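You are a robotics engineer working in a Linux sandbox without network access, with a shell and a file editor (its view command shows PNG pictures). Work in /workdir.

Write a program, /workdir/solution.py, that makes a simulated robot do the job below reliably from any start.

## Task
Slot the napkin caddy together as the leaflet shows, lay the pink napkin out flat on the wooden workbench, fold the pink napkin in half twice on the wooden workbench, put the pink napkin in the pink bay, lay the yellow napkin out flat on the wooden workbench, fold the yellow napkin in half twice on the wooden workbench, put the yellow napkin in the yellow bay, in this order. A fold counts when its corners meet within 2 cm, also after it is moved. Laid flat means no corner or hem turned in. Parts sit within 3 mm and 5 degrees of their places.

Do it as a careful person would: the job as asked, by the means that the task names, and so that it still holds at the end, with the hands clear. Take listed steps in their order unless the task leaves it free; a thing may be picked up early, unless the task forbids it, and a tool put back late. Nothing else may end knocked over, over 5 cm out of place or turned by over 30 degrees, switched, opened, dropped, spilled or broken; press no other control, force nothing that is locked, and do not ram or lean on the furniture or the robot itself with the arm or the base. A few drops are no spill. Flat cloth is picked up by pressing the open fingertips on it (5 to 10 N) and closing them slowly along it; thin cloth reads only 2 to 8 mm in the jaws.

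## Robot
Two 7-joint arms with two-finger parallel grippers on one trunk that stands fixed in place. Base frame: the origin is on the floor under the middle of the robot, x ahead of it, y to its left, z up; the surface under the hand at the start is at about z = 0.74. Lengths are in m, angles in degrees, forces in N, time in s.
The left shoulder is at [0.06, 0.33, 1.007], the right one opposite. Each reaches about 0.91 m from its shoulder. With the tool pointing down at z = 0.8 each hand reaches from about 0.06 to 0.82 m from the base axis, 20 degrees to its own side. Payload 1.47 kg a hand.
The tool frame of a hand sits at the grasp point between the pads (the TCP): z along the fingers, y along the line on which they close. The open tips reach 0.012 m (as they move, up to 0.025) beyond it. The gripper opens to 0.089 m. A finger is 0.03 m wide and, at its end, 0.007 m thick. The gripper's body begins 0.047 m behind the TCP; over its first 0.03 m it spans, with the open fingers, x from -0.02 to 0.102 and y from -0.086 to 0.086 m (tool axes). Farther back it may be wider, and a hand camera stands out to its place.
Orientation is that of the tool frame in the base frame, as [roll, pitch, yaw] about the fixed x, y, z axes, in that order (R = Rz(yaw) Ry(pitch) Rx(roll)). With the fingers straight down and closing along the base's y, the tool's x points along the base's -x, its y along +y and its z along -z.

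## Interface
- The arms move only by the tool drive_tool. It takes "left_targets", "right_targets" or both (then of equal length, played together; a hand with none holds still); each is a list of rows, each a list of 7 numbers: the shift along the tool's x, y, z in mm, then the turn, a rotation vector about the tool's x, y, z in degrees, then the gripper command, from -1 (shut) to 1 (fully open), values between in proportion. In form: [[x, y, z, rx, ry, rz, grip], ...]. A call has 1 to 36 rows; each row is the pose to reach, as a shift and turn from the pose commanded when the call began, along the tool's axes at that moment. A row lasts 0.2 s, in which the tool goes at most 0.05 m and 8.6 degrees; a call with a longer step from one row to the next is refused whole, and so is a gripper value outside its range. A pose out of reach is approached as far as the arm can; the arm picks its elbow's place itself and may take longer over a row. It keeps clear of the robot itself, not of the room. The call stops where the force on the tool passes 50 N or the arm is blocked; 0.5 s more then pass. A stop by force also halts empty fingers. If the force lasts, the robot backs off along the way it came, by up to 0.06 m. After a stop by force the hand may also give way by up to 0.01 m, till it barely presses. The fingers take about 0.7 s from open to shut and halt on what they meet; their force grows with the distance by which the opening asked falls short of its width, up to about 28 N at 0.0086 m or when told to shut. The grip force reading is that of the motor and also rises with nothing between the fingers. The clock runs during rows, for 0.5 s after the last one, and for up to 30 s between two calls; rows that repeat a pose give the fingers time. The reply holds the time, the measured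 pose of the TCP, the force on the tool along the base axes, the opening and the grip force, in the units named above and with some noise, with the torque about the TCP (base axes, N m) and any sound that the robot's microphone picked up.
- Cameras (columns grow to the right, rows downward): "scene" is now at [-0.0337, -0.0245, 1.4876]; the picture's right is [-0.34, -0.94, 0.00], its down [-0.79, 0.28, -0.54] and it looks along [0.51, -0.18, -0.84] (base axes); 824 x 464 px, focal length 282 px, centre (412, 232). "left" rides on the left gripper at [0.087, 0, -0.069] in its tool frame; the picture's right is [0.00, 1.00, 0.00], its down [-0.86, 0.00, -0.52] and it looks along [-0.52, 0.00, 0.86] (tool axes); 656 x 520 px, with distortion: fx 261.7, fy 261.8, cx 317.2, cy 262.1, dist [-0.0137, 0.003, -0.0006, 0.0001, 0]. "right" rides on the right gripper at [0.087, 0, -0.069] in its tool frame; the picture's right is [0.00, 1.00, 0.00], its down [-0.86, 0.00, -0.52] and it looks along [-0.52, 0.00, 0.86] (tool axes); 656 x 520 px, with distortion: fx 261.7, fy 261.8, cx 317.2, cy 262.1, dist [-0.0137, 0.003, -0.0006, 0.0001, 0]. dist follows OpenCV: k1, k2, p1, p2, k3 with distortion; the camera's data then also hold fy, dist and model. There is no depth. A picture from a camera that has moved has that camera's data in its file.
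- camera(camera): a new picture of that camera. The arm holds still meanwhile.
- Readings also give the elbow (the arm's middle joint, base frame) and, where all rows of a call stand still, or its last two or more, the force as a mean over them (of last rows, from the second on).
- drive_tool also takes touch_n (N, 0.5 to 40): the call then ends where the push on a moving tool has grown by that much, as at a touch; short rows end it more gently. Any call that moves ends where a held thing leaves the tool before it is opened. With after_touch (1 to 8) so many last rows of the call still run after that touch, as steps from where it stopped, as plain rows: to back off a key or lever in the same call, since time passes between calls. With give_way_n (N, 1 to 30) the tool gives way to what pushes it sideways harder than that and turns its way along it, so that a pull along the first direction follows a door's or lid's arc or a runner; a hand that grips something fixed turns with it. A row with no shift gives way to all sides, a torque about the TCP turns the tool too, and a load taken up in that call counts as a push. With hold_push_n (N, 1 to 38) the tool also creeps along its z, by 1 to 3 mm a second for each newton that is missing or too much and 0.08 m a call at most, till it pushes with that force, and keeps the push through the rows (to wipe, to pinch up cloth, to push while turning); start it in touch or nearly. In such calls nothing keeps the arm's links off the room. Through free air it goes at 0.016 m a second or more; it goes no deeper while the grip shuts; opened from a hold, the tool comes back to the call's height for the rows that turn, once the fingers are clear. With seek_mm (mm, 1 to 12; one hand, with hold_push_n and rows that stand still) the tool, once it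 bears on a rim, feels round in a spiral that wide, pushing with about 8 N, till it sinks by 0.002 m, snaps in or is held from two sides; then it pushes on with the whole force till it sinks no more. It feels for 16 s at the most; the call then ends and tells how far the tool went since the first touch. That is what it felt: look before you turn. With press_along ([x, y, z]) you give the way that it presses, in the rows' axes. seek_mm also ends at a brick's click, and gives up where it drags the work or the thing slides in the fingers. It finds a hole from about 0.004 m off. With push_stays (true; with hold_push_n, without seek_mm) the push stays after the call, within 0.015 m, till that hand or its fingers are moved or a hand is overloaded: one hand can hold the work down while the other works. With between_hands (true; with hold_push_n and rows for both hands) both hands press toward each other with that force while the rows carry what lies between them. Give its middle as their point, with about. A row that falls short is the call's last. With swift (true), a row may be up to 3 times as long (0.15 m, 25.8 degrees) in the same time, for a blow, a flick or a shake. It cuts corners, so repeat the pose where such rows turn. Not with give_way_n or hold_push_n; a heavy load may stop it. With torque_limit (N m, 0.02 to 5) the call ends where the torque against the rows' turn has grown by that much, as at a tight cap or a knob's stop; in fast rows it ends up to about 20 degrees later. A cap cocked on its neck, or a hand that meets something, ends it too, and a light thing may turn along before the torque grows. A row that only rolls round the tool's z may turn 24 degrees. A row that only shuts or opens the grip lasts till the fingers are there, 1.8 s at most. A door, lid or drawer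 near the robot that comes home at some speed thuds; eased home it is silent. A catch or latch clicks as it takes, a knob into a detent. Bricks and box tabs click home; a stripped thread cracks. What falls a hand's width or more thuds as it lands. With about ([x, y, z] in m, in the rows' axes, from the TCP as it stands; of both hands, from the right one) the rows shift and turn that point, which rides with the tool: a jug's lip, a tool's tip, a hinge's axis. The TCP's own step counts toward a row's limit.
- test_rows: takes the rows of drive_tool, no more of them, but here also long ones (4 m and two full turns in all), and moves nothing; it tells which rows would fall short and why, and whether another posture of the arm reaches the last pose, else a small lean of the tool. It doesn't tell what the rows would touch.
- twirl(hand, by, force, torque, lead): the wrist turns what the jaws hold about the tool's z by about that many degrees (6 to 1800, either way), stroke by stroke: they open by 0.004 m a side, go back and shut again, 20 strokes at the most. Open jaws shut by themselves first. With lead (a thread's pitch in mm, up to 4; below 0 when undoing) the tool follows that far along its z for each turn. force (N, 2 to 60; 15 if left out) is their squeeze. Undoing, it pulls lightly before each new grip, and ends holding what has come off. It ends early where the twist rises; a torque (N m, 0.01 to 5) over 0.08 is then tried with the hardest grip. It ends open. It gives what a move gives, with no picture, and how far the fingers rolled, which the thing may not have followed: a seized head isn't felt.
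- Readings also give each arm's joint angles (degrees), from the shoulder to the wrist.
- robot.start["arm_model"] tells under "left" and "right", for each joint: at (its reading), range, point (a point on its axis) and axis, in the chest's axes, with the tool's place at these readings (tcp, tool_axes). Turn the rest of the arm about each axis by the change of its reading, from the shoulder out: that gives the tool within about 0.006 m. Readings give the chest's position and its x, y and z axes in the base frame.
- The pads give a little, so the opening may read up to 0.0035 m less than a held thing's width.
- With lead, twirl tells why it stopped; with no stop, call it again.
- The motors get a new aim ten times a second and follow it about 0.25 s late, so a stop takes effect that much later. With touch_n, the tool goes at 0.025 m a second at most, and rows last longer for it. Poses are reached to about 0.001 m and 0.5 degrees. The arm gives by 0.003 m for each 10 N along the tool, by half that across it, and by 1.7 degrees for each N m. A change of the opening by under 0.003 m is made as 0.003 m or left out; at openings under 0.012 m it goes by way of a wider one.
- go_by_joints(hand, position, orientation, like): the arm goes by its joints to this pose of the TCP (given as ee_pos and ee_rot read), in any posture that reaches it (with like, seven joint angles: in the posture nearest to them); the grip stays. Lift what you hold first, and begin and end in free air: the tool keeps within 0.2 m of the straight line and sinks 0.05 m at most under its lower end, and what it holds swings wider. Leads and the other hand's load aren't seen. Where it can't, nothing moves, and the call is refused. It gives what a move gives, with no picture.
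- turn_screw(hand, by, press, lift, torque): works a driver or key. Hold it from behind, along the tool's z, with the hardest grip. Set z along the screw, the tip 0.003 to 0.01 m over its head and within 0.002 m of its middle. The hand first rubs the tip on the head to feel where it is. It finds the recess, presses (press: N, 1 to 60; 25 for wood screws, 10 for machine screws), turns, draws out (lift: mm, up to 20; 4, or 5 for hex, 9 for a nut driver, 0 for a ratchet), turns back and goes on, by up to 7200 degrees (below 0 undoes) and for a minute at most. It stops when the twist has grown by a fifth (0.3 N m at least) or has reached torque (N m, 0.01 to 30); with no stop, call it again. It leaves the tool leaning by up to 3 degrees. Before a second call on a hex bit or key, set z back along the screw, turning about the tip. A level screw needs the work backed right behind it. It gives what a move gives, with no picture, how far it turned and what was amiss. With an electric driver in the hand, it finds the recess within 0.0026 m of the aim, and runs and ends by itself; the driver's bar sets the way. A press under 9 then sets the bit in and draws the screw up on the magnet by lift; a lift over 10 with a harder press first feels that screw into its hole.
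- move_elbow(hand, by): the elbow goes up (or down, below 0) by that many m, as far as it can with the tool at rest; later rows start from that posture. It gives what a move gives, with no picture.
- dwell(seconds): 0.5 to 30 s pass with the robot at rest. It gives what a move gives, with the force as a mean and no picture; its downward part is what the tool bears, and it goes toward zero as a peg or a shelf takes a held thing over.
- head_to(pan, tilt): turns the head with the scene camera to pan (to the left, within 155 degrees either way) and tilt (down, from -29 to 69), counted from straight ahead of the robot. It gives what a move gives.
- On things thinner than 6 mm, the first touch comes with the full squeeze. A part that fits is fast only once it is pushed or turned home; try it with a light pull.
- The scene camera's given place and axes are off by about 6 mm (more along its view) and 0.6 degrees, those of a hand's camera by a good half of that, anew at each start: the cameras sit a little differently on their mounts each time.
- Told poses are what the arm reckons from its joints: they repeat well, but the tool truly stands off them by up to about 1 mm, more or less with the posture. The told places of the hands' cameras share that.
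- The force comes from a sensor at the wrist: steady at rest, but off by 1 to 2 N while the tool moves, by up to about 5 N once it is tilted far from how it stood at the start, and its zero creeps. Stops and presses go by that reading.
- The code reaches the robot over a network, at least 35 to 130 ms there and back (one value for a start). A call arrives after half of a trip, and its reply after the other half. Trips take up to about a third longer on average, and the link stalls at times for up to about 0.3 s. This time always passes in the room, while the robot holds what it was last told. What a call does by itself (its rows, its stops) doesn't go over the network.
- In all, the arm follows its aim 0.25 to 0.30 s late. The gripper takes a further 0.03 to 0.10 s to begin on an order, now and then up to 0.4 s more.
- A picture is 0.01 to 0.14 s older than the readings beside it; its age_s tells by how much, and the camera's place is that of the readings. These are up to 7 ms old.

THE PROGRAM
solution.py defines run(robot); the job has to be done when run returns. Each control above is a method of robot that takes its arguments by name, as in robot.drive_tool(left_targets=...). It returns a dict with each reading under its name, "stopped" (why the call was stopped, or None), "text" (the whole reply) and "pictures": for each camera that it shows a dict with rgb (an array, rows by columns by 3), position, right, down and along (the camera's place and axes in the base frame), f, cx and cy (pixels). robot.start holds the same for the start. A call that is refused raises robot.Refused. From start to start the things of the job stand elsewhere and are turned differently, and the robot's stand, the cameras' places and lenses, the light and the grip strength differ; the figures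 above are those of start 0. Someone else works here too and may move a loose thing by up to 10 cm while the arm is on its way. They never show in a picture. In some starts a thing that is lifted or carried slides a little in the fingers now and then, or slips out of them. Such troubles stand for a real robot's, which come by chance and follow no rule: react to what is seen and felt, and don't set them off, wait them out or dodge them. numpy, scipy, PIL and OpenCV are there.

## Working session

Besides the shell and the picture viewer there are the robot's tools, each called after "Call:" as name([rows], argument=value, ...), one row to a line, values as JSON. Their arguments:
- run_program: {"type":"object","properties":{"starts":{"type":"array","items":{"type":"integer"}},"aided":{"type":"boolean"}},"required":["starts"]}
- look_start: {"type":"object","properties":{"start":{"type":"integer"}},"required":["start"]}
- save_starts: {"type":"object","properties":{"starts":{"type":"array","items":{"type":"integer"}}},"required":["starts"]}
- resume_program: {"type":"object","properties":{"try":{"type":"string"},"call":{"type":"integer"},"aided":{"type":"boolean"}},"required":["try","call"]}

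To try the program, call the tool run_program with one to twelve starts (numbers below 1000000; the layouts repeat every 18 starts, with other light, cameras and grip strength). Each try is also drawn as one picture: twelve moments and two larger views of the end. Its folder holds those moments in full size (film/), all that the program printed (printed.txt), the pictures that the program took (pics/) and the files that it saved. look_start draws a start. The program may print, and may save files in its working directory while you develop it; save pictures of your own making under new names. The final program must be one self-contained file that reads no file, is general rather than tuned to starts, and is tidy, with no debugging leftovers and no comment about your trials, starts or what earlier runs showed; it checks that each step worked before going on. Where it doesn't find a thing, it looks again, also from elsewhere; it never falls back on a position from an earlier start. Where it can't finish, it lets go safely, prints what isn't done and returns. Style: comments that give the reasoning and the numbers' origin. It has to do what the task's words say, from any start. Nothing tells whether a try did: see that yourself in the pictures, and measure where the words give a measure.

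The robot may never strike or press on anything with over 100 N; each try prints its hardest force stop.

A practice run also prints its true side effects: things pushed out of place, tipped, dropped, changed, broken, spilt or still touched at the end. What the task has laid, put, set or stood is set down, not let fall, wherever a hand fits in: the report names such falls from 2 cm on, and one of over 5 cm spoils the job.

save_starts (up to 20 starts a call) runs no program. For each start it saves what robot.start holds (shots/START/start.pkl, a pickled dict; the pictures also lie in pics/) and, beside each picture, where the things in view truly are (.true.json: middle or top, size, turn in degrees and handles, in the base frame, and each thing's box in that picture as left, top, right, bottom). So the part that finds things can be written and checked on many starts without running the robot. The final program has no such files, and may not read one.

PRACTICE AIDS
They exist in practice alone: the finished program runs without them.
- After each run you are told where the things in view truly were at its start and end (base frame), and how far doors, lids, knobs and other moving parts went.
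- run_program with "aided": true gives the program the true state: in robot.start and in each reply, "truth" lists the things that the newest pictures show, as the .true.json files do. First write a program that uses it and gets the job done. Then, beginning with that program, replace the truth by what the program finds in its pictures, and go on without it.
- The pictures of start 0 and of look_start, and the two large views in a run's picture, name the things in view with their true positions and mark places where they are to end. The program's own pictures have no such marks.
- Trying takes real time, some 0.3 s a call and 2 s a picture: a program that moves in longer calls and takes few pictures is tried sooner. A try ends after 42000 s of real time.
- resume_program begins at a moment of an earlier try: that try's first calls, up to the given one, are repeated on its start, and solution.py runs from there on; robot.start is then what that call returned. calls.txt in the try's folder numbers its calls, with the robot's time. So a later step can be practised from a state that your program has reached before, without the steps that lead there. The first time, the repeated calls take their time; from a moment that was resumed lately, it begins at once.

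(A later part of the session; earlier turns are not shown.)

View /workdir/dev/v.png

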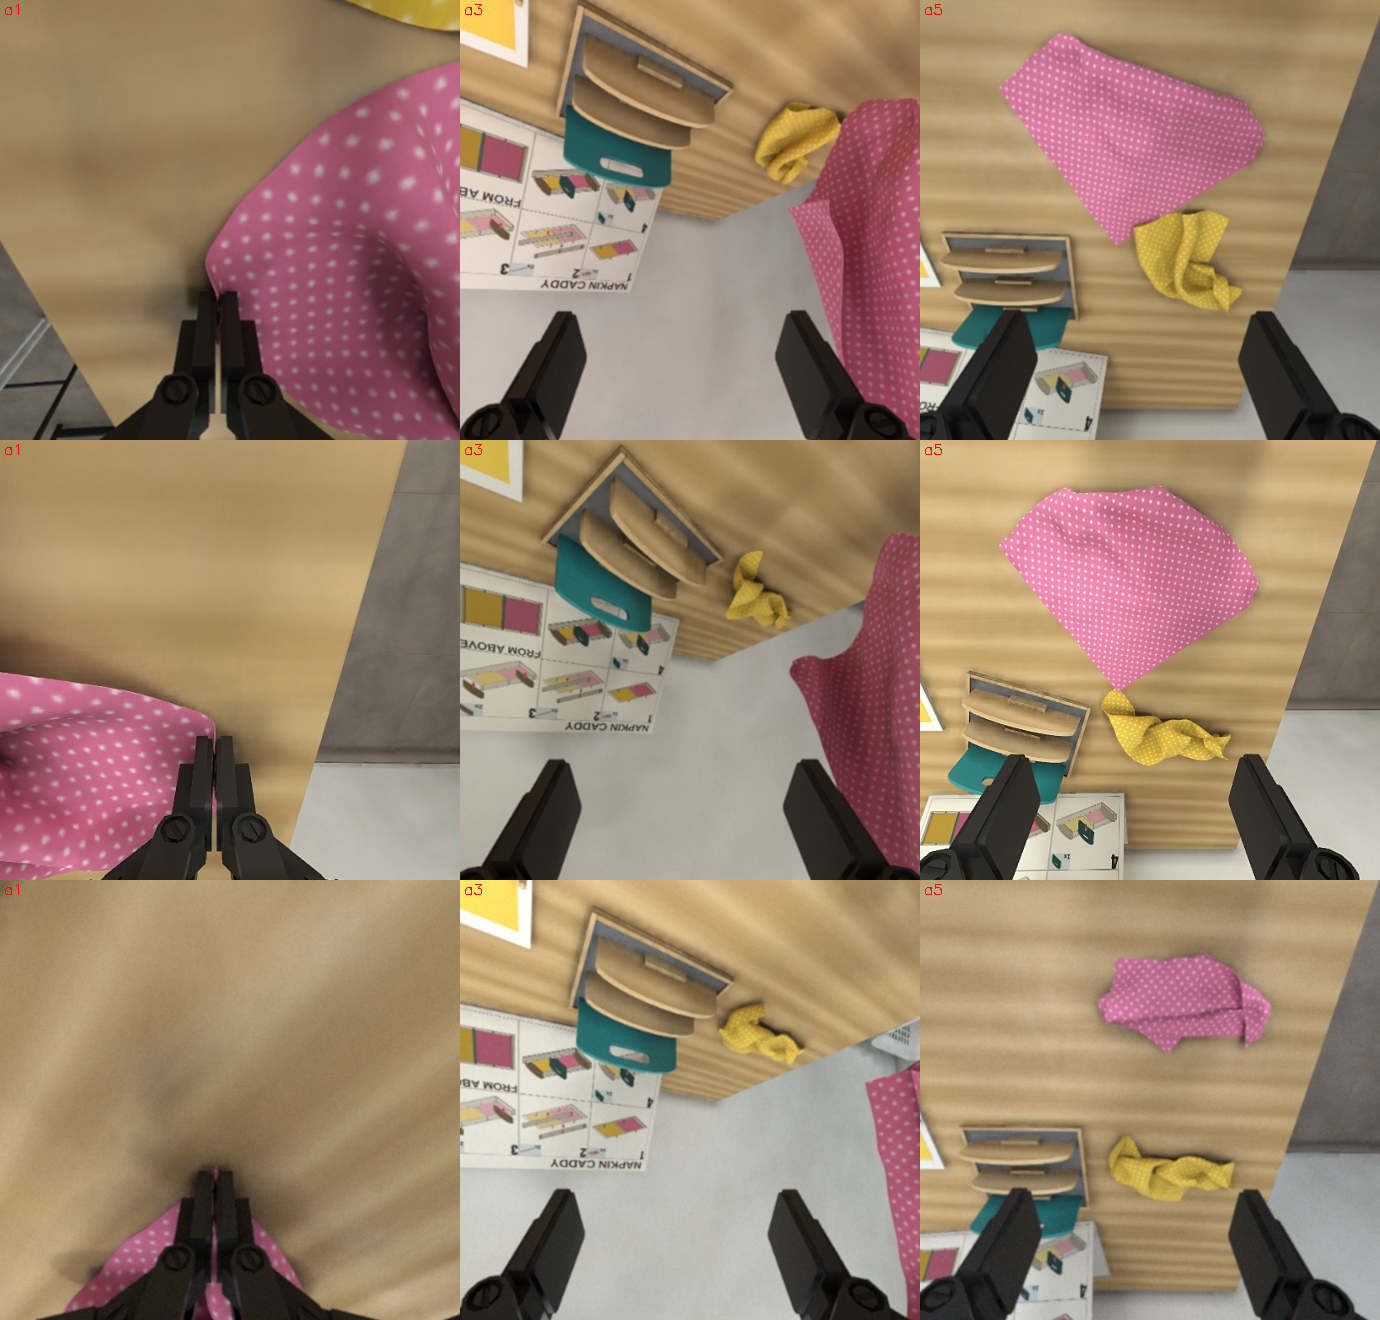

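```bash
cd /workdir
cat > dev/p1_core.py <<'EOF'
import cv2
import numpy as np
from scipy import ndimage
from scipy.optimize import least_squares
from scipy.spatial import cKDTree
from scipy.spatial.transform import Rotation

HANDS = ("left", "right")
SHOULDER = {"left": np.array([0.06, 0.33]), "right": np.array([0.06, -0.33])}
FULL_GAP = 0.089                            # the gripper's widest opening
CAMERA_IN_TOOL = np.array([0.087, 0.0, -0.069])
FINGERS_DOWN = np.diag([-1.0, 1.0, -1.0])   # tool axes at yaw 0: the camera is on the robot's side
KEEP = np.nan                               # in a pose: leave this number as it is


class Failed(Exception):
    """A step that could not be done; the message says which."""


def unit(v):
    return np.asarray(v, float) / max(np.linalg.norm(v), 1e-12)


def heading(v):
    return np.degrees(np.arctan2(v[1], v[0]))


def direction(degrees):
    return np.array([np.cos(np.radians(degrees)), np.sin(np.radians(degrees))])


def wrap(degrees, period=360.0):
    return (degrees + period / 2) % period - period / 2


def turn_z(degrees):
    return Rotation.from_euler("z", degrees, degrees=True).as_matrix()


def pose(xy=(KEEP, KEEP), z=KEEP, yaw=KEEP, pitch=KEEP, roll=KEEP, gap=KEEP):
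    """A hand's pose as 7 numbers. Yaw is not wrapped, so that it also tells the wrist's winding;
    pitch leans the fingers to the camera's side, roll along the closing line; gap 0 is shut."""
    return np.array([xy[0], xy[1], z, yaw, pitch, roll, gap], float)


def tool_axes(q):
    return Rotation.from_euler("ZYX", [q[3], q[4], -q[5]], degrees=True).as_matrix() @ FINGERS_DOWN


def wrist_middle(hand, xy):
    """The yaw at which the last joint is in the middle of its range: camera away from the shoulder."""
    return heading(np.asarray(xy[:2]) - SHOULDER[hand]) + (180.0 if hand == "left" else -180.0)


class Arms:
    """Moves the hands through poses in the base frame and keeps the newest readings."""

    def __init__(self, robot):
        self.robot = robot
        self.reading = robot.start if "left_ee_pos" in robot.start else robot.dwell(seconds=0.5)
        self.gap = {h: self.opening(h) * (self.opening(h) > 0.012) for h in HANDS}

    def opening(self, hand):
        return self.reading[hand + "_opening"]

    def force(self, hand):
        return np.array(self.reading.get(hand + "_mean force", self.reading[hand + "_contact_force"]))

    def torque(self, hand):
        return np.array(self.reading[hand + "_ft_torque"])

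    def axes(self, hand):
        return Rotation.from_euler("xyz", self.reading[hand + "_ee_rot"], degrees=True).as_matrix()

    def at(self, hand):
        """The measured pose, with the yaw unwrapped by the last joint's angle."""
        place = np.array(self.reading[hand + "_ee_pos"])
        yaw, pitch, roll = Rotation.from_matrix(self.axes(hand) @ FINGERS_DOWN).as_euler("ZYX", degrees=True)
        wrist = self.reading[hand + "_joint angles"][6]
        near = wrist_middle(hand, place) + (wrist if hand == "left" else -wrist)
        return pose(place, place[2], near + wrap(yaw - near), pitch, -roll, self.gap[hand])

    def rows(self, hand, poses):
        origin, axes = self.at(hand)[:3], self.axes(hand)
        return [[*(axes.T @ (q[:3] - origin) * 1000),
                 *Rotation.from_matrix(axes.T @ tool_axes(q)).as_rotvec(degrees=True),
                 float(np.clip(2 * q[6] / FULL_GAP - 1, -1, 1))] for q in poses]

    def sample(self, paths, step, turn):
        """Cuts the hands' paths into rows that are played together. The gap changes at the
        start of a leg, since in-between openings under 12 mm make the fingers open again."""
        last = {h: self.at(h) for h in paths}
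        samples = {h: [] for h in paths}
        for leg in zip(*paths.values()):
            goal = {h: np.where(np.isnan(q), last[h], q) for h, q in zip(paths, leg)}
            change = [goal[h] - last[h] for h in paths]
            count = max(max(np.linalg.norm(d[:3]) / step, np.linalg.norm(d[3:6]) / turn) for d in change)
            count = max(1, int(np.ceil(count - 1e-6)))
            for h in paths:
                part = np.linspace(last[h], goal[h], count + 1)[1:]
                part[:, 6] = goal[h][6]
                samples[h].extend(part)
            last = goal
        return samples

    def move(self, paths, step=0.04, turn=7.0, **options):
        """Plays {hand: [poses]}; step and turn are per row of 0.2 s. Returns why it stopped, or None."""
        samples = self.sample(paths, step, turn)
        total = len(next(iter(samples.values())))
        # A call has 36 rows, and its rotation vectors are only safe up to half a turn.
        chunk = 36 if turn <= 8 else 7
        for first in range(0, total, chunk):
            part = {h: samples[h][first:first + chunk] for h in paths}
            self.reading = self.robot.drive_tool(**{h + "_targets": self.rows(h, part[h]) for h in paths}, **options)
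            self.gap.update({h: part[h][-1][6] for h in paths})
            if self.reading["stopped"]:
                return self.reading["stopped"]
        return None

    def go(self, hand, *poses, **options):
        return self.move({hand: poses}, **options)

    def shift(self, hand, by, **options):
        goal = self.at(hand)
        goal[:3] += by
        return self.go(hand, goal, **options)

    def still(self, gaps, **options):
        """Rows that stand still and only set the gaps: {hand: [gap, ...]}."""
        rows = {h + "_targets": [[0] * 6 + [float(np.clip(2 * g / FULL_GAP - 1, -1, 1))] for g in gaps[h]] for h in gaps}
        self.reading = self.robot.drive_tool(**rows, **options)
        self.gap.update({h: gaps[h][-1] for h in gaps})
        return self.reading["stopped"]

    def rest(self, seconds=0.5):
        self.reading = self.robot.dwell(seconds=seconds)

    def picture(self, camera):
        return self.robot.camera(camera=camera)["pictures"][camera]
EOF
cat > dev/dbg.py <<'EOF'

# ---- development only ----
import pickle, time, json
np.set_printoptions(precision=4, suppress=True, linewidth=200)
_LOG = open('log.txt', 'a')
_T0 = time.time()
DBG = {'n': 0, 'truth': None, 'sim': 0, 'calls': 0}
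def log(*a):
    print('[%5.0f %6.1f c%d]' % (time.time() - _T0, DBG['sim'], DBG['calls']), *a, file=_LOG); _LOG.flush()
def TR(name):
    for t in DBG['truth'] or []:
        if t['name'] == name: return t
class Spy:
    def __init__(s, r):
        s._r = r; s.start = r.start; s.Refused = r.Refused; DBG['truth'] = r.start.get('truth'); s.last = r.start
    def __getattr__(s, name):
        f = getattr(s._r, name)
        def g(**kw):
            out = f(**kw); DBG['calls'] += 1
            if 'truth' in out: DBG['truth'] = out['truth']
            if 'time_s' in out: DBG['sim'] = out['time_s']; s.last = out
            if name == 'camera':
                DBG['n'] += 1
                p = dict(out['pictures'][kw['camera']]); rgb = p.pop('rgb')
                nm = 'v%03d' % DBG['n']
                cv2.imwrite(nm + '.png', rgb[:, :, ::-1])
                pickle.dump({'cam': p, 'name': kw['camera'], 'truth': out.get('truth'), 'state': {k: v for k, v in s.last.items() if k not in ('pictures', 'truth', 'text')}}, open(nm + '.pkl', 'wb'))
                log('   pic', nm, kw['camera'])
            elif name in ('drive_tool', 'go_by_joints'):
                hs = [h for h in HANDS if h + '_targets' in kw or kw.get('hand') == h]
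                log('  ', {k: v for k, v in kw.items() if 'targets' not in k} or '', *['%s%s%s F%s o%.4f j7=%.0f' % (h[0], out[h + '_ee_pos'], out[h + '_ee_rot'], out.get(h + '_mean force', out[h + '_contact_force']), out[h + '_opening'], out[h + '_joint angles'][6]) for h in hs], out['stopped'] or '', *[l for l in out['text'].split('\n') if ':' not in l or 'sound' in l or 'short' in l])
            return out
        return g
EOF
cat > dev/exp1.py <<'EOF'

TABLE=0.74
def fit_yaw(hand, xy, yaw, period=180., near=None):
    mid=wrist_middle(hand,xy)
    c=[yaw+period*k for k in range(-5,6) if abs(yaw+period*k-mid)<=168]
    return min(c,key=lambda y:abs(y-(mid if near is None else near)))
def look(A,xy,h=0.34):
    yaw=max(0,wrist_middle('left',xy)-170)
    q=pose(xy,0,yaw,13,0,FULL_GAP); q[:3]=np.array([*xy,TABLE+h])-tool_axes(q)@CAMERA_IN_TOOL
    up=pose(z=max(A.at('left')[2],0.9))
    A.move({'left':[up,q],'right':[pose(z=max(A.at('right')[2],0.9)),pose([0.36,-0.33],1.02,-20,0,0,FULL_GAP)]},turn=22,step=0.06,swift=True)
    A.picture('left')
def pinch(A,spots,w=0.03,f=6):
    # spots: hand->(xy,yaw)
    A.move({h:[pose(xy,0.90,yaw,0,0,w),pose(z=0.83)] for h,(xy,yaw) in spots.items()},turn=22,step=0.06,swift=True)
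    A.move({h:[pose(xy,0.78,yaw,0,0),pose(z=0.768)] for h,(xy,yaw) in spots.items()},step=0.025)
    A.still({h:[w,w,w]+list(np.linspace(w,0.013,4)[1:])+[0] for h in spots},hold_push_n=f)
def corners(name):
    T=TR(name); c=np.array(T['own_corners']); log('TRUTH',c.tolist(),T['lies_open'],T['top_z']); return T,c
def run(robot):
    robot=Spy(robot); A=Arms(robot); N='pink napkin'
    bench=TR('wooden workbench'); x0=bench['top'][0]-0.39; yb=bench['top'][1]
    rng=np.random.default_rng(int(robot.start['pictures']['scene']['f']*10))
    mid=np.array([x0+0.14,yb+0.45])
    look(A,TR(N)['centre'][:2])
    for it in range(5):
        T,c=corners(N); m=np.array(T['centre']); out=np.array(T['corners'])
        if T['lies_open']>0.96: break
        vis=[np.linalg.norm(out-k,axis=1).min()<0.012 and 0.738<k[2]<0.755 for k in c]
        pairs=[(np.linalg.norm(c[i]-c[(i+1)%4]),i,(i+1)%4) for i in range(4) if vis[i] and vis[(i+1)%4]]
        pairs=[p for p in pairs if p[0]>0.19]
        if pairs:
            _,i,j=min(pairs,key=lambda p:abs(wrap(heading(c[p[1]]-c[p[2]])-30,180)))
            if not -50<heading(c[i]-c[j])<130: i,j=j,i
            e=unit((c[i]-c[j])[:2]); n=np.array([-e[1],e[0]]); sg=np.sign(n@(c[i]-m)[:2]); n=n*sg; th=heading(e)
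            pl=c[i,:2]-0.018*e-0.013*n; pr=c[j,:2]+0.018*e-0.013*n
            yl=fit_yaw('left',pl,th,near=th+180); yr=fit_yaw('right',pr,th,near=th-180 if th>0 else th)
            yl=th+180; yr=th-180
            if th<20: yr=th
            log('TWO',i,j,th,yl,yr,sg)
            pinch(A,{'left':(pl,yl),'right':(pr,yr)})
            half=0.25/2-0.018-0.002; m0=(pl+pr)/2
            def both(xy,z,a,half=half,roll=0):
                d=direction(a)*half
                return pose(xy+d,z,yl-th+a,0,0),pose(xy-d,z,yr-th+a,0,0)
            s=np.array([0,sg]); end=mid+s*(0.125-0.028)
            W=[both(m0-0.04*n,0.86,th,min(half,np.linalg.norm(pl-pr)/2)),both(m0-0.08*n,1.05,th)]
            k=int(abs(th)/15)+1
            W+=[both(m0-0.08*n+(end-s*0.30-m0+0.08*n)*t,1.05,th*(1-t)) for t in np.arange(1,k+1)/k]
            A.move({'left':[w[0] for w in W],'right':[w[1] for w in W]}); A.picture('scene'); corners(N)
            W=[both(end-s*0.30,1.0,0),both(end-s*0.2,0.90,0),both(end-s*0.08,0.80,0),both(end,0.772,0)]
            A.move({'left':[w[0] for w in W],'right':[w[1] for w in W]},step=0.03); corners(N)
            A.still({h:[0.03] for h in HANDS})
        else:
            d=np.linalg.norm(c[:,:2]-m[:2],axis=1)-1.0*(c[:,2]<0.738)-1.0*(c[:,2]>0.75)+np.array(vis); i=d.argmax()
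            u=unit((c[i]-m)[:2]); p=c[i,:2]-0.014*u; yaw=fit_yaw('left',p,heading(u)+90)
            sg=1 if u[1]>0 else -1; s=np.array([0,sg]); yaw2=yaw+wrap(90*sg-heading(u))
            log('ONE',i,u,yaw,yaw2)
            pinch(A,{'left':(p,yaw)})
            end=mid+s*0.16
            A.go('left',pose(m[:2],0.95),pose(end-s*0.36,1.13,yaw2)); A.picture('scene'); corners(N)
            A.go('left',pose(end-s*0.36,1.07),pose(end-s*0.24,0.94),pose(end-s*0.1,0.81),pose(end,0.772),step=0.035)
            A.still({'left':[0.03]})
        look(A,mid)
    T,c=corners(N)
    if T['lies_open']<0.96: print('not flat'); return
    # fold 1 along y
    o=np.argsort(c[:,1]); a=c[o[:2]]; b=c[o[2:]]; a=a[np.argsort(a[:,0]),:2]; b=b[np.argsort(b[:,0]),:2]
    e=unit(a[1]-a[0]); n=unit(b.mean(0)-a.mean(0)); th=heading(e)
    w=rng.choice([0.024,0.03,0.036]); H=rng.choice([0.07,0.09,0.11]); log('PARAM w,H',w,H)
    ins=w/2-0.002; depth=w-0.002
    pr=a[0]+0.02*e+ins*n; pl=a[1]-0.02*e+ins*n
    pinch(A,{'left':(pl,th+180),'right':(pr,th)},w=w); corners(N)
    qr=b[0]+0.02*e-depth*n; ql=b[1]-0.02*e-depth*n
    P={h:[pose(p+(q-p)*t,0.765+z) for t,z in ((0.1,0.45*H),(0.25,0.8*H),(0.5,H),(0.75,0.7*H),(0.92,0.3*H),(1,0.008))] for h,p,q in (('left',pl,ql),('right',pr,qr))}
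    A.move(P,step=0.025); A.picture('scene'); corners(N)
    A.still({h:[0.04] for h in HANDS}); corners(N)
    look(A,mid); T,c=corners(N)
    # fold 2 along x, far end toward the robot
    o=np.argsort(c[:,0]); near=c[o[:2],:2].mean(0); far=c[o[2:],:2].mean(0); e=unit(far-near); n=np.array([-e[1],e[0]])
    w=rng.choice([0.03,0.036]); H=rng.choice([0.07,0.09,0.11]); off=rng.choice([0.04,0.06]); log('PARAM2 w,H,off',w,H,off)
    p=far-off*n-(w/2-0.002)*e; q=near-off*n+(w-0.002)*e
    pinch(A,{'left':(p,heading(e)+90)},w=w); corners(N)
    A.go('left',*[pose(p+(q-p)*t,0.765+z) for t,z in ((0.1,0.45*H),(0.25,0.8*H),(0.5,H),(0.75,0.7*H),(0.92,0.35*H),(1,0.012))],step=0.025); A.picture('scene'); corners(N)
    A.still({'left':[0.04]}); corners(N)
    look(A,TR(N)['centre'][:2],0.25); corners(N)
EOF
cat dev/p1_core.py dev/dbg.py dev/exp1.py > solution.py
```

```text
(no output)
```

Call:
run_program(starts=[1,10,19,28,6,14,8,4], aided=true)

```text
start 1: the program ran to its end; ended at 128 s after 57 calls; force stops 0; side effects: none; picture: runs/007_start1/film.png
truly, at the start (base frame, m): caddy side middle [0.487, -0.492, 0.762], turned -94.0 degrees; caddy side middle [0.49, -0.442, 0.762], turned 86.0 degrees; caddy end board middle [0.581, -0.057, 0.776], turned -91.0 degrees; caddy end board middle [0.641, -0.058, 0.776], turned -91.0 degrees; caddy divider middle [0.701, -0.06, 0.796], turned -91.0 degrees; pink napkin middle [0.404, 0.218, 0.755], its own corners [[0.386, 0.216, 0.741], [0.377, 0.146, 0.746], [0.484, 0.205, 0.741], [0.42, 0.342, 0.741]], 36% lying open; wooden workbench top [0.648, -0.36, 0.74], turned -90.0 degrees; pink bay top [0.389, -0.29, 0.748], turned -90.0 degrees; yellow napkin middle [0.616, 0.237, 0.751], its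 own corners [[0.705, 0.324, 0.758], [0.649, 0.292, 0.741], [0.525, 0.172, 0.741], [0.525, 0.289, 0.741]], 35% lying open; yellow bay top [0.556, -0.29, 0.748], turned -90.0 degrees; napkin caddy middle [0.473, -0.29, 0.756], turned -90.0 degrees; board tray middle [0.641, -0.058, 0.751], turned -91.0 degrees; narrow tray middle [0.488, -0.467, 0.747], turned -94.0 degrees
truly, at the end (base frame, m): caddy side middle [0.487, -0.492, 0.762], turned -94.0 degrees; caddy side middle [0.49, -0.442, 0.762], turned 86.0 degrees; caddy end board middle [0.581, -0.057, 0.776], turned -91.0 degrees; caddy end board middle [0.641, -0.058, 0.776], turned -91.0 degrees; caddy divider middle [0.701, -0.06, 0.796], turned -91.0 degrees; pink napkin middle [0.319, 0.099, 0.751], its own corners [[0.255, 0.125, 0.741], [0.295, -0.028, 0.741], [0.262, 0.195, 0.741], [0.344, 0.161, 0.741]], 34% lying open; wooden workbench top [0.648, -0.36, 0.74], turned -90.0 degrees; pink bay top [0.389, -0.29, 0.748], turned -90.0 degrees; yellow napkin middle [0.616, 0.237, 0.751], its own corners [[0.705, 0.324, 0.758], [0.649, 0.292, 0.741], [0.525, 0.169, 0.741], [0.524, 0.289, 0.741]], 36% lying open; yellow bay top [0.556, -0.29, 0.748], turned -90.0 degrees; napkin caddy middle [0.473, -0.29, 0.756], turned -90.0 degrees; narrow tray middle [0.488, -0.467, 0.747], turned -94.0 degrees; board tray middle [0.641, -0.058, 0.751], turned -91.0 degrees
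not flat

start 10: the program ran to its end; ended at 112 s after 57 calls; force stops 0; side effects: none; picture: runs/007_start10/film.png
truly, at the start (base frame, m): caddy side middle [0.426, -0.446, 0.762], turned -88.0 degrees; caddy side middle [0.425, -0.396, 0.762], turned 92.0 degrees; caddy end board middle [0.55, 0.02, 0.776], turned -109.0 degrees; caddy end board middle [0.607, 0.0, 0.776], turned -109.0 degrees; caddy divider middle [0.663, -0.02, 0.796], turned -109.0 degrees; pink napkin middle [0.345, 0.291, 0.758], its own corners [[0.329, 0.295, 0.741], [0.32, 0.224, 0.741], [0.42, 0.267, 0.74], [0.342, 0.423, 0.741]], 35% lying open; wooden workbench top [0.598, -0.31, 0.74], turned -90.0 degrees; pink bay top [0.339, -0.24, 0.748], turned -90.0 degrees; yellow napkin middle [0.61, 0.263, 0.756], its own corners [[0.662, 0.373, 0.759], [0.615, 0.306, 0.741], [0.519, 0.169, 0.741], [0.662, 0.263, 0.754]], 25% lying open; yellow bay top [0.506, -0.24, 0.748], turned -90.0 degrees; napkin caddy middle [0.423, -0.24, 0.756], turned -90.0 degrees; board tray middle [0.607, 0.0, 0.751], turned -109.0 degrees; narrow tray middle [0.426, -0.421, 0.747], turned -88.0 degrees
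truly, at the end (base frame, m): caddy side middle [0.426, -0.446, 0.762], turned -88.0 degrees; caddy side middle [0.425, -0.396, 0.762], turned 92.0 degrees; caddy end board middle [0.55, 0.02, 0.776], turned -109.0 degrees; caddy end board middle [0.607, 0.0, 0.776], turned -109.0 degrees; caddy divider middle [0.663, -0.02, 0.796], turned -109.0 degrees; pink napkin middle [0.334, 0.203, 0.751], its own corners [[0.422, 0.153, 0.749], [0.299, 0.082, 0.763], [0.338, 0.163, 0.742], [0.357, 0.267, 0.746]], 43% lying open; wooden workbench top [0.598, -0.31, 0.74], turned -90.0 degrees; pink bay top [0.339, -0.24, 0.748], turned -90.0 degrees; yellow napkin middle [0.61, 0.263, 0.756], its own corners [[0.662, 0.373, 0.759], [0.615, 0.306, 0.741], [0.519, 0.169, 0.741], [0.662, 0.263, 0.754]], 25% lying open; yellow bay top [0.506, -0.24, 0.748], turned -90.0 degrees; napkin caddy middle [0.423, -0.24, 0.756], turned -90.0 degrees; narrow tray middle [0.426, -0.421, 0.747], turned -88.0 degrees; board tray middle [0.607, 0.0, 0.751], turned -109.0 degrees
not flat

start 19: the program ran to its end; ended at 134 s after 57 calls; force stops 0; side effects: none; picture: runs/007_start19/film.png
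truly, at the start (base frame, m): caddy side middle [0.487, -0.492, 0.762], turned -94.0 degrees; caddy side middle [0.49, -0.442, 0.762], turned 86.0 degrees; caddy end board middle [0.581, -0.057, 0.776], turned -91.0 degrees; caddy end board middle [0.641, -0.058, 0.776], turned -91.0 degrees; caddy divider middle [0.701, -0.06, 0.796], turned -91.0 degrees; pink napkin middle [0.404, 0.218, 0.755], its own corners [[0.386, 0.216, 0.741], [0.377, 0.146, 0.746], [0.484, 0.205, 0.741], [0.42, 0.342, 0.741]], 36% lying open; wooden workbench top [0.648, -0.36, 0.74], turned -90.0 degrees; pink bay top [0.389, -0.29, 0.748], turned -90.0 degrees; yellow napkin middle [0.616, 0.237, 0.751], its own corners [[0.705, 0.324, 0.758], [0.649, 0.292, 0.741], [0.525, 0.172, 0.741], [0.525, 0.289, 0.741]], 35% lying open; yellow bay top [0.556, -0.29, 0.748], turned -90.0 degrees; napkin caddy middle [0.473, -0.29, 0.756], turned -90.0 degrees; narrow tray middle [0.488, -0.467, 0.747], turned -94.0 degrees; board tray middle [0.641, -0.058, 0.751], turned -91.0 degrees
truly, at the end (base frame, m): caddy side middle [0.487, -0.492, 0.762], turned -94.0 degrees; caddy side middle [0.49, -0.442, 0.762], turned 86.0 degrees; caddy end board middle [0.581, -0.057, 0.776], turned -91.0 degrees; caddy end board middle [0.641, -0.058, 0.776], turned -91.0 degrees; caddy divider middle [0.701, -0.06, 0.796], turned -91.0 degrees; pink napkin middle [0.406, 0.088, 0.743], its own corners [[0.284, 0.195, 0.741], [0.276, -0.017, 0.741], [0.518, -0.031, 0.755], [0.531, 0.159, 0.749]], 87% lying open; wooden workbench top [0.648, -0.36, 0.74], turned -90.0 degrees; pink bay top [0.389, -0.29, 0.748], turned -90.0 degrees; yellow napkin middle [0.615, 0.234, 0.75], its own corners [[0.705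, 0.324, 0.758], [0.649, 0.292, 0.741], [0.524, 0.171, 0.741], [0.499, 0.256, 0.741]], 35% lying open; yellow bay top [0.556, -0.29, 0.748], turned -90.0 degrees; napkin caddy middle [0.473, -0.29, 0.756], turned -90.0 degrees; narrow tray middle [0.488, -0.467, 0.747], turned -94.0 degrees; board tray middle [0.641, -0.058, 0.751], turned -91.0 degrees
not flat

start 28: the program ran to its end; ended at 108 s after 55 calls; force stops 0; side effects: none; picture: runs/007_start28/film.png
truly, at the start (base frame, m): caddy side middle [0.426, -0.446, 0.762], turned -88.0 degrees; caddy side middle [0.425, -0.396, 0.762], turned 92.0 degrees; caddy end board middle [0.55, 0.02, 0.776], turned -109.0 degrees; caddy end board middle [0.607, 0.0, 0.776], turned -109.0 degrees; caddy divider middle [0.663, -0.02, 0.796], turned -109.0 degrees; pink napkin middle [0.345, 0.291, 0.758], its own corners [[0.329, 0.295, 0.741], [0.32, 0.224, 0.741], [0.42, 0.267, 0.74], [0.342, 0.423, 0.741]], 35% lying open; wooden workbench top [0.598, -0.31, 0.74], turned -90.0 degrees; pink bay top [0.339, -0.24, 0.748], turned -90.0 degrees; yellow napkin middle [0.61, 0.263, 0.756], its own corners [[0.662, 0.373, 0.759], [0.615, 0.306, 0.741], [0.519, 0.169, 0.741], [0.662, 0.263, 0.754]], 25% lying open; yellow bay top [0.506, -0.24, 0.748], turned -90.0 degrees; napkin caddy middle [0.423, -0.24, 0.756], turned -90.0 degrees; board tray middle [0.607, 0.0, 0.751], turned -109.0 degrees; narrow tray middle [0.426, -0.421, 0.747], turned -88.0 degrees
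truly, at the end (base frame, m): caddy side middle [0.426, -0.446, 0.762], turned -88.0 degrees; caddy side middle [0.425, -0.396, 0.762], turned 92.0 degrees; caddy end board middle [0.55, 0.02, 0.776], turned -109.0 degrees; caddy end board middle [0.607, 0.0, 0.776], turned -109.0 degrees; caddy divider middle [0.663, -0.02, 0.796], turned -109.0 degrees; pink napkin middle [0.343, 0.144, 0.746], its own corners [[0.35, 0.318, 0.748], [0.397, 0.13, 0.741], [0.311, -0.016, 0.741], [0.346, 0.144, 0.741]], 50% lying open; wooden workbench top [0.598, -0.31, 0.74], turned -90.0 degrees; pink bay top [0.339, -0.24, 0.748], turned -90.0 degrees; yellow napkin middle [0.61, 0.263, 0.756], its own corners [[0.662, 0.373, 0.759], [0.615, 0.306, 0.741], [0.519, 0.169, 0.741], [0.662, 0.263, 0.754]], 25% lying open; yellow bay top [0.506, -0.24, 0.748], turned -90.0 degrees; napkin caddy middle [0.423, -0.24, 0.756], turned -90.0 degrees; narrow tray middle [0.426, -0.421, 0.747], turned -88.0 degrees; board tray middle [0.607, 0.0, 0.751], turned -109.0 degrees
not flat

start 6: the program ran to its end; ended at 111 s after 56 calls; force stops 0; side effects: none; picture: runs/007_start6/film.png
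truly, at the start (base frame, m): caddy side middle [0.48, -0.504, 0.762], turned -81.0 degrees; caddy side middle [0.472, -0.454, 0.762], turned 99.0 degrees; caddy end board middle [0.598, -0.053, 0.776], turned -76.0 degrees; caddy end board middle [0.656, -0.038, 0.776], turned -76.0 degrees; caddy divider middle [0.714, -0.023, 0.796], turned -76.0 degrees; pink napkin middle [0.404, 0.313, 0.758], its own corners [[0.383, 0.335, 0.741], [0.336, 0.262, 0.744], [0.456, 0.229, 0.741], [0.469, 0.423, 0.738]], 35% lying open; wooden workbench top [0.648, -0.36, 0.74], turned -90.0 degrees; pink bay top [0.389, -0.29, 0.748], turned -90.0 degrees; yellow napkin middle [0.631, 0.215, 0.756], its own corners [[0.659, 0.316, 0.742], [0.635, 0.251, 0.741], [0.581, 0.11, 0.741], [0.583, 0.24, 0.744]], 26% lying open; yellow bay top [0.556, -0.29, 0.748], turned -90.0 degrees; napkin caddy middle [0.473, -0.29, 0.756], turned -90.0 degrees; board tray middle [0.656, -0.038, 0.751], turned -76.0 degrees; narrow tray middle [0.476, -0.479, 0.747], turned -81.0 degrees
truly, at the end (base frame, m): caddy side middle [0.48, -0.504, 0.762], turned -81.0 degrees; caddy side middle [0.472, -0.454, 0.762], turned 99.0 degrees; caddy end board middle [0.598, -0.053, 0.776], turned -76.0 degrees; caddy end board middle [0.656, -0.038, 0.776], turned -76.0 degrees; caddy divider middle [0.714, -0.023, 0.796], turned -76.0 degrees; pink napkin middle [0.393, 0.108, 0.745], its own corners [[0.239, 0.092, 0.754], [0.416, -0.039, 0.74], [0.419, 0.074, 0.741], [0.391, 0.246, 0.741]], 80% lying open; wooden workbench top [0.648, -0.36, 0.74], turned -90.0 degrees; pink bay top [0.389, -0.29, 0.748], turned -90.0 degrees; yellow napkin middle [0.631, 0.215, 0.756], its own corners [[0.659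, 0.316, 0.742], [0.635, 0.251, 0.741], [0.581, 0.11, 0.741], [0.583, 0.24, 0.744]], 26% lying open; yellow bay top [0.556, -0.29, 0.748], turned -90.0 degrees; napkin caddy middle [0.473, -0.29, 0.756], turned -90.0 degrees; narrow tray middle [0.476, -0.479, 0.747], turned -81.0 degrees; board tray middle [0.656, -0.038, 0.751], turned -76.0 degrees
not flat

start 14: the program ran to its end; ended at 137 s after 57 calls; force stops 0; side effects: none; picture: runs/007_start14/film.png
truly, at the start (base frame, m): caddy side middle [0.517, -0.445, 0.762], turned -89.0 degrees; caddy side middle [0.517, -0.395, 0.762], turned 91.0 degrees; caddy end board middle [0.648, 0.022, 0.776], turned -103.0 degrees; caddy end board middle [0.706, 0.008, 0.776], turned -103.0 degrees; caddy divider middle [0.765, -0.005, 0.796], turned -103.0 degrees; pink napkin middle [0.451, 0.324, 0.758], its own corners [[0.44, 0.317, 0.744], [0.382, 0.256, 0.751], [0.488, 0.257, 0.741], [0.531, 0.432, 0.741]], 36% lying open; wooden workbench top [0.698, -0.31, 0.74], turned -90.0 degrees; pink bay top [0.439, -0.24, 0.748], turned -90.0 degrees; yellow napkin middle [0.725, 0.288, 0.755], its own corners [[0.774, 0.382, 0.755], [0.74, 0.326, 0.741], [0.639, 0.191, 0.741], [0.768, 0.342, 0.785]], 25% lying open; yellow bay top [0.606, -0.24, 0.748], turned -90.0 degrees; napkin caddy middle [0.523, -0.24, 0.756], turned -90.0 degrees; narrow tray middle [0.517, -0.42, 0.747], turned -89.0 degrees; board tray middle [0.706, 0.008, 0.751], turned -103.0 degrees
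truly, at the end (base frame, m): caddy side middle [0.517, -0.445, 0.762], turned -89.0 degrees; caddy side middle [0.517, -0.395, 0.762], turned 91.0 degrees; caddy end board middle [0.648, 0.022, 0.776], turned -103.0 degrees; caddy end board middle [0.706, 0.008, 0.776], turned -103.0 degrees; caddy divider middle [0.765, -0.005, 0.796], turned -103.0 degrees; pink napkin middle [0.46, 0.176, 0.751], its own corners [[0.449, 0.308, 0.741], [0.412, 0.121, 0.741], [0.446, 0.112, 0.741], [0.546, 0.157, 0.741]], 36% lying open; wooden workbench top [0.698, -0.31, 0.74], turned -90.0 degrees; pink bay top [0.439, -0.24, 0.748], turned -90.0 degrees; yellow napkin middle [0.725, 0.288, 0.755], its own corners [[0.774, 0.382, 0.755], [0.74, 0.326, 0.741], [0.639, 0.191, 0.741], [0.768, 0.342, 0.785]], 25% lying open; yellow bay top [0.606, -0.24, 0.748], turned -90.0 degrees; narrow tray middle [0.517, -0.42, 0.747], turned -89.0 degrees; napkin caddy middle [0.523, -0.24, 0.756], turned -90.0 degrees; board tray middle [0.706, 0.008, 0.751], turned -103.0 degrees
not flat

start 8: the program ran to its end; ended at 124 s after 58 calls; force stops 0; side effects: none; picture: runs/007_start8/film.png
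truly, at the start (base frame, m): caddy side middle [0.443, -0.466, 0.762], turned -78.0 degrees; caddy side middle [0.433, -0.417, 0.762], turned 102.0 degrees; caddy end board middle [0.518, 0.023, 0.776], turned -87.0 degrees; caddy end board middle [0.578, 0.026, 0.776], turned -87.0 degrees; caddy divider middle [0.638, 0.029, 0.796], turned -87.0 degrees; pink napkin middle [0.339, 0.346, 0.754], its own corners [[0.312, 0.355, 0.741], [0.309, 0.287, 0.741], [0.407, 0.301, 0.741], [0.34, 0.477, 0.731]], 35% lying open; wooden workbench top [0.598, -0.31, 0.74], turned -90.0 degrees; pink bay top [0.315, -0.21, 0.748], turned -95.0 degrees; yellow napkin middle [0.577, 0.254, 0.753], its own corners [[0.659, 0.335, 0.749], [0.598, 0.313, 0.741], [0.474, 0.14, 0.742], [0.606, 0.238, 0.751]], 26% lying open; yellow bay top [0.481, -0.224, 0.748], turned -95.0 degrees; napkin caddy middle [0.398, -0.217, 0.756], turned -95.0 degrees; board tray middle [0.578, 0.026, 0.751], turned -87.0 degrees; narrow tray middle [0.438, -0.442, 0.747], turned -78.0 degrees
truly, at the end (base frame, m): caddy side middle [0.443, -0.466, 0.762], turned -78.0 degrees; caddy side middle [0.433, -0.417, 0.762], turned 102.0 degrees; caddy end board middle [0.513, 0.027, 0.776], turned -89.0 degrees; caddy end board middle [0.573, 0.029, 0.776], turned -89.0 degrees; caddy divider middle [0.633, 0.03, 0.796], turned -89.0 degrees; pink napkin middle [0.353, 0.141, 0.742], its own corners [[0.483, 0.02, 0.741], [0.472, 0.242, 0.741], [0.229, 0.265, 0.742], [0.246, 0.026, 0.741]], 92% lying open; wooden workbench top [0.598, -0.31, 0.74], turned -90.0 degrees; pink bay top [0.315, -0.21, 0.748], turned -95.0 degrees; yellow napkin middle [0.578, 0.253, 0.753], its own corners [[0.659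, 0.335, 0.749], [0.598, 0.313, 0.741], [0.479, 0.137, 0.742], [0.605, 0.238, 0.751]], 25% lying open; yellow bay top [0.481, -0.224, 0.748], turned -95.0 degrees; napkin caddy middle [0.398, -0.217, 0.756], turned -95.0 degrees; narrow tray middle [0.438, -0.442, 0.747], turned -78.0 degrees; board tray middle [0.574, 0.029, 0.751], turned -89.0 degrees
not flat

start 4: the program ran to its end; ended at 154 s after 59 calls; force stops 0; side effects: none; picture: runs/007_start4/film.png
truly, at the start (base frame, m): caddy side middle [0.495, -0.489, 0.762], turned -97.0 degrees; caddy side middle [0.502, -0.439, 0.762], turned 83.0 degrees; caddy end board middle [0.591, -0.038, 0.776], turned -85.0 degrees; caddy end board middle [0.651, -0.032, 0.776], turned -85.0 degrees; caddy divider middle [0.71, -0.027, 0.796], turned -85.0 degrees; pink napkin middle [0.421, 0.315, 0.758], its own corners [[0.392, 0.321, 0.741], [0.388, 0.233, 0.744], [0.475, 0.303, 0.741], [0.46, 0.403, 0.741]], 28% lying open; wooden workbench top [0.648, -0.36, 0.74], turned -90.0 degrees; pink bay top [0.454, -0.252, 0.748], turned -92.0 degrees; yellow napkin middle [0.653, 0.235, 0.754], its own corners [[0.739, 0.311, 0.742], [0.675, 0.286, 0.74], [0.562, 0.127, 0.743], [0.654, 0.273, 0.741]], 31% lying open; yellow bay top [0.621, -0.258, 0.748], turned -92.0 degrees; napkin caddy middle [0.538, -0.255, 0.756], turned -92.0 degrees; narrow tray middle [0.498, -0.464, 0.747], turned -97.0 degrees; board tray middle [0.651, -0.032, 0.751], turned -85.0 degrees
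truly, at the end (base frame, m): caddy side middle [0.495, -0.489, 0.762], turned -97.0 degrees; caddy side middle [0.502, -0.439, 0.762], turned 83.0 degrees; caddy end board middle [0.591, -0.038, 0.776], turned -85.0 degrees; caddy end board middle [0.651, -0.032, 0.776], turned -85.0 degrees; caddy divider middle [0.71, -0.027, 0.796], turned -85.0 degrees; pink napkin middle [0.481, 0.039, 0.752], its own corners [[0.523, 0.197, 0.745], [0.494, 0.01, 0.741], [0.541, -0.065, 0.741], [0.494, 0.02, 0.741]], 33% lying open; wooden workbench top [0.648, -0.36, 0.74], turned -90.0 degrees; pink bay top [0.454, -0.252, 0.748], turned -92.0 degrees; yellow napkin middle [0.653, 0.235, 0.754], its own corners [[0.739, 0.311, 0.742], [0.675, 0.286, 0.74], [0.562, 0.127, 0.743], [0.654, 0.273, 0.741]], 31% lying open; yellow bay top [0.621, -0.258, 0.748], turned -92.0 degrees; board tray middle [0.651, -0.032, 0.751], turned -85.0 degrees; napkin caddy middle [0.538, -0.255, 0.756], turned -92.0 degrees; narrow tray middle [0.498, -0.464, 0.747], turned -97.0 degrees
not flat
```

```bash
cd /workdir; for d in runs/007_*; do echo $d; grep -E "ONE|TWO|PARAM" $d/log.txt | cut -c1-90; grep TRUTH $d/log.txt | tail -1; done
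```

```text
runs/007_start1
[    4    2.4 c2] ONE 3 [0.128  0.9918] 172.64762064010768 180.0
[   89   23.8 c13] ONE 3 [0.0238 0.9997] 178.63607246839706 180.0
[  213   49.3 c24] ONE 3 [0.0255 0.9997] 178.54055064500773 180.0
[  348   75.3 c35] ONE 1 [ 0.4419 -0.8971] 206.22702690114042 180.0
[  455  100.5 c46] TWO 0 1 49.0057700356083 229.0057700356083 -130.9942299643917 -1.0
[  607  127.6 c57] TRUTH [[0.255, 0.125, 0.741], [0.295, -0.028, 0.741], [0.262, 0.195, 0.741], [0.344, 0.161, 0.741]] 0.34 0.774
runs/007_start10
[    4    2.4 c2] ONE 3 [-0.0227  0.9997] 181.30195267257886 180.0
[   94   24.9 c13] ONE 3 [0.0294 0.9996] 178.3153156821037 180.0
[  187   45.7 c24] ONE 3 [0.0632 0.998 ] 176.37851529588266 180.0
[  276   66.2 c35] ONE 3 [0.0615 0.9981] 176.4725319496259 180.0
[  382   87.0 c46] ONE 3 [0.0545 0.9985] 176.8778695378843 180.0
[  524  112.2 c57] TRUTH [[0.422, 0.153, 0.749], [0.299, 0.082, 0.763], [0.338, 0.163, 0.742], [0.357, 0.267, 0.746]] 0.43 0.781
runs/007_start14
[    4    1.8 c2] ONE 3 [0.5952 0.8036] 143.47114463301483 180.0
[  121   26.2 c13] TWO 3 0 48.50353164478445 228.50353164478446 -131.49646835521554 1.0
[  282   62.9 c24] ONE 0 [-0.2904  0.9569] 196.88033016552384 180.0
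[  416   89.3 c35] ONE 0 [-0.0359  0.9994] 182.06011102372312 180.0
[  514  112.5 c46] ONE 0 [-0.055   0.9985] 183.154842864792 180.0
[  645  137.3 c57] TRUTH [[0.449, 0.308, 0.741], [0.412, 0.121, 0.741], [0.446, 0.112, 0.741], [0.546, 0.157, 0.741]] 0.36 0.785
runs/007_start19
[    3    1.6 c2] ONE 3 [0.128  0.9918] 172.64762064010768 180.0
[   90   22.5 c13] TWO 3 0 46.66510605810368 226.66510605810367 -133.33489394189633 1.0
[  219   49.5 c24] TWO 2 1 2.4895529219991563 182.48955292199915 2.4895529219991563 -1.0
[  380   77.7 c35] ONE 0 [-0.7838  0.621 ] 231.60994389362997 180.0
[  460  105.7 c46] TWO 2 1 -0.23010229509721403 179.76989770490277 -0.23010229509721403 -1
[  603  134.2 c57] TRUTH [[0.284, 0.195, 0.741], [0.276, -0.017, 0.741], [0.518, -0.031, 0.755], [0.531, 0.159, 0.749]] 0.87 0.755
runs/007_start28
[    3    1.6 c2] ONE 3 [-0.0227  0.9997] 181.30195267257886 180.0
[  119   27.1 c13] ONE 3 [0.0122 0.9999] 179.3013056170165 180.0
[  198   47.9 c24] ONE 2 [ 0.9903 -0.1389] 82.01668412106669 0.0
[  295   66.5 c33] ONE 2 [ 0.0712 -0.9975] 184.08561677997486 180.0
[  391   87.7 c44] ONE 0 [-0.1111  0.9938] 186.37924816761313 180.0
[  471  108.2 c55] TRUTH [[0.35, 0.318, 0.748], [0.397, 0.13, 0.741], [0.311, -0.016, 0.741], [0.346, 0.144, 0.741]] 0.5 0.764
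runs/007_start4
[    4    2.2 c2] ONE 1 [-0.3733 -0.9277] 158.07822140604088 180.0
[  117   32.5 c13] ONE 2 [0.6044 0.7967] 142.8152935467669 180.0
[  237   58.9 c24] ONE 2 [-0.0526  0.9986] 183.01278750418334 180.0
[  367   83.1 c35] TWO 2 3 109.2197734259139 289.2197734259139 -70.7802265740861 -1.0
[  561  118.7 c47] TWO 0 3 84.24366173887663 264.24366173887665 -95.75633826112337 1.0
[  739  153.8 c59] TRUTH [[0.523, 0.197, 0.745], [0.494, 0.01, 0.741], [0.541, -0.065, 0.741], [0.494, 0.02, 0.741]] 0.33 0.78
runs/007_start6
[    3    1.6 c2] ONE 1 [-0.8 -0.6] 126.86989764584402 180.0
[  143   25.9 c13] ONE 3 [-0.5902  0.8073] 216.17025533209096 180.0
[  227   47.6 c24] ONE 3 [-0.0682  0.9977] 183.90854429445943 180.0
[  320   69.2 c35] ONE 3 [-0.0194  0.9998] 181.10881212775993 180.0
[  419   90.0 c46] ONE 0 [-0.9965 -0.0835] 94.79203404693195 180.00000000000003
[  469  110.6 c56] TRUTH [[0.239, 0.092, 0.754], [0.416, -0.039, 0.74], [0.419, 0.074, 0.741], [0.391, 0.246, 0.741]] 0.8 0.764
runs/007_start8
[    4    1.8 c2] ONE 2 [ 0.8339 -0.5519] 236.5048153262588 180.0
[  122   27.4 c13] TWO 1 2 107.96274155151659 287.9627415515166 -72.03725844848341 1.0
[  243   53.4 c25] TWO 1 2 -4.398705354995537 175.60129464500446 -4.398705354995537 1.0
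[  397   82.5 c36] ONE 0 [ 0.745  -0.6671] 228.154842864792 180.0
[  437  103.7 c47] ONE 0 [ 0.7397 -0.6729] 227.70487598573567 180.0
[  473  124.3 c58] TRUTH [[0.483, 0.02, 0.741], [0.472, 0.242, 0.741], [0.229, 0.265, 0.742], [0.246, 0.026, 0.741]] 0.92 0.753
```

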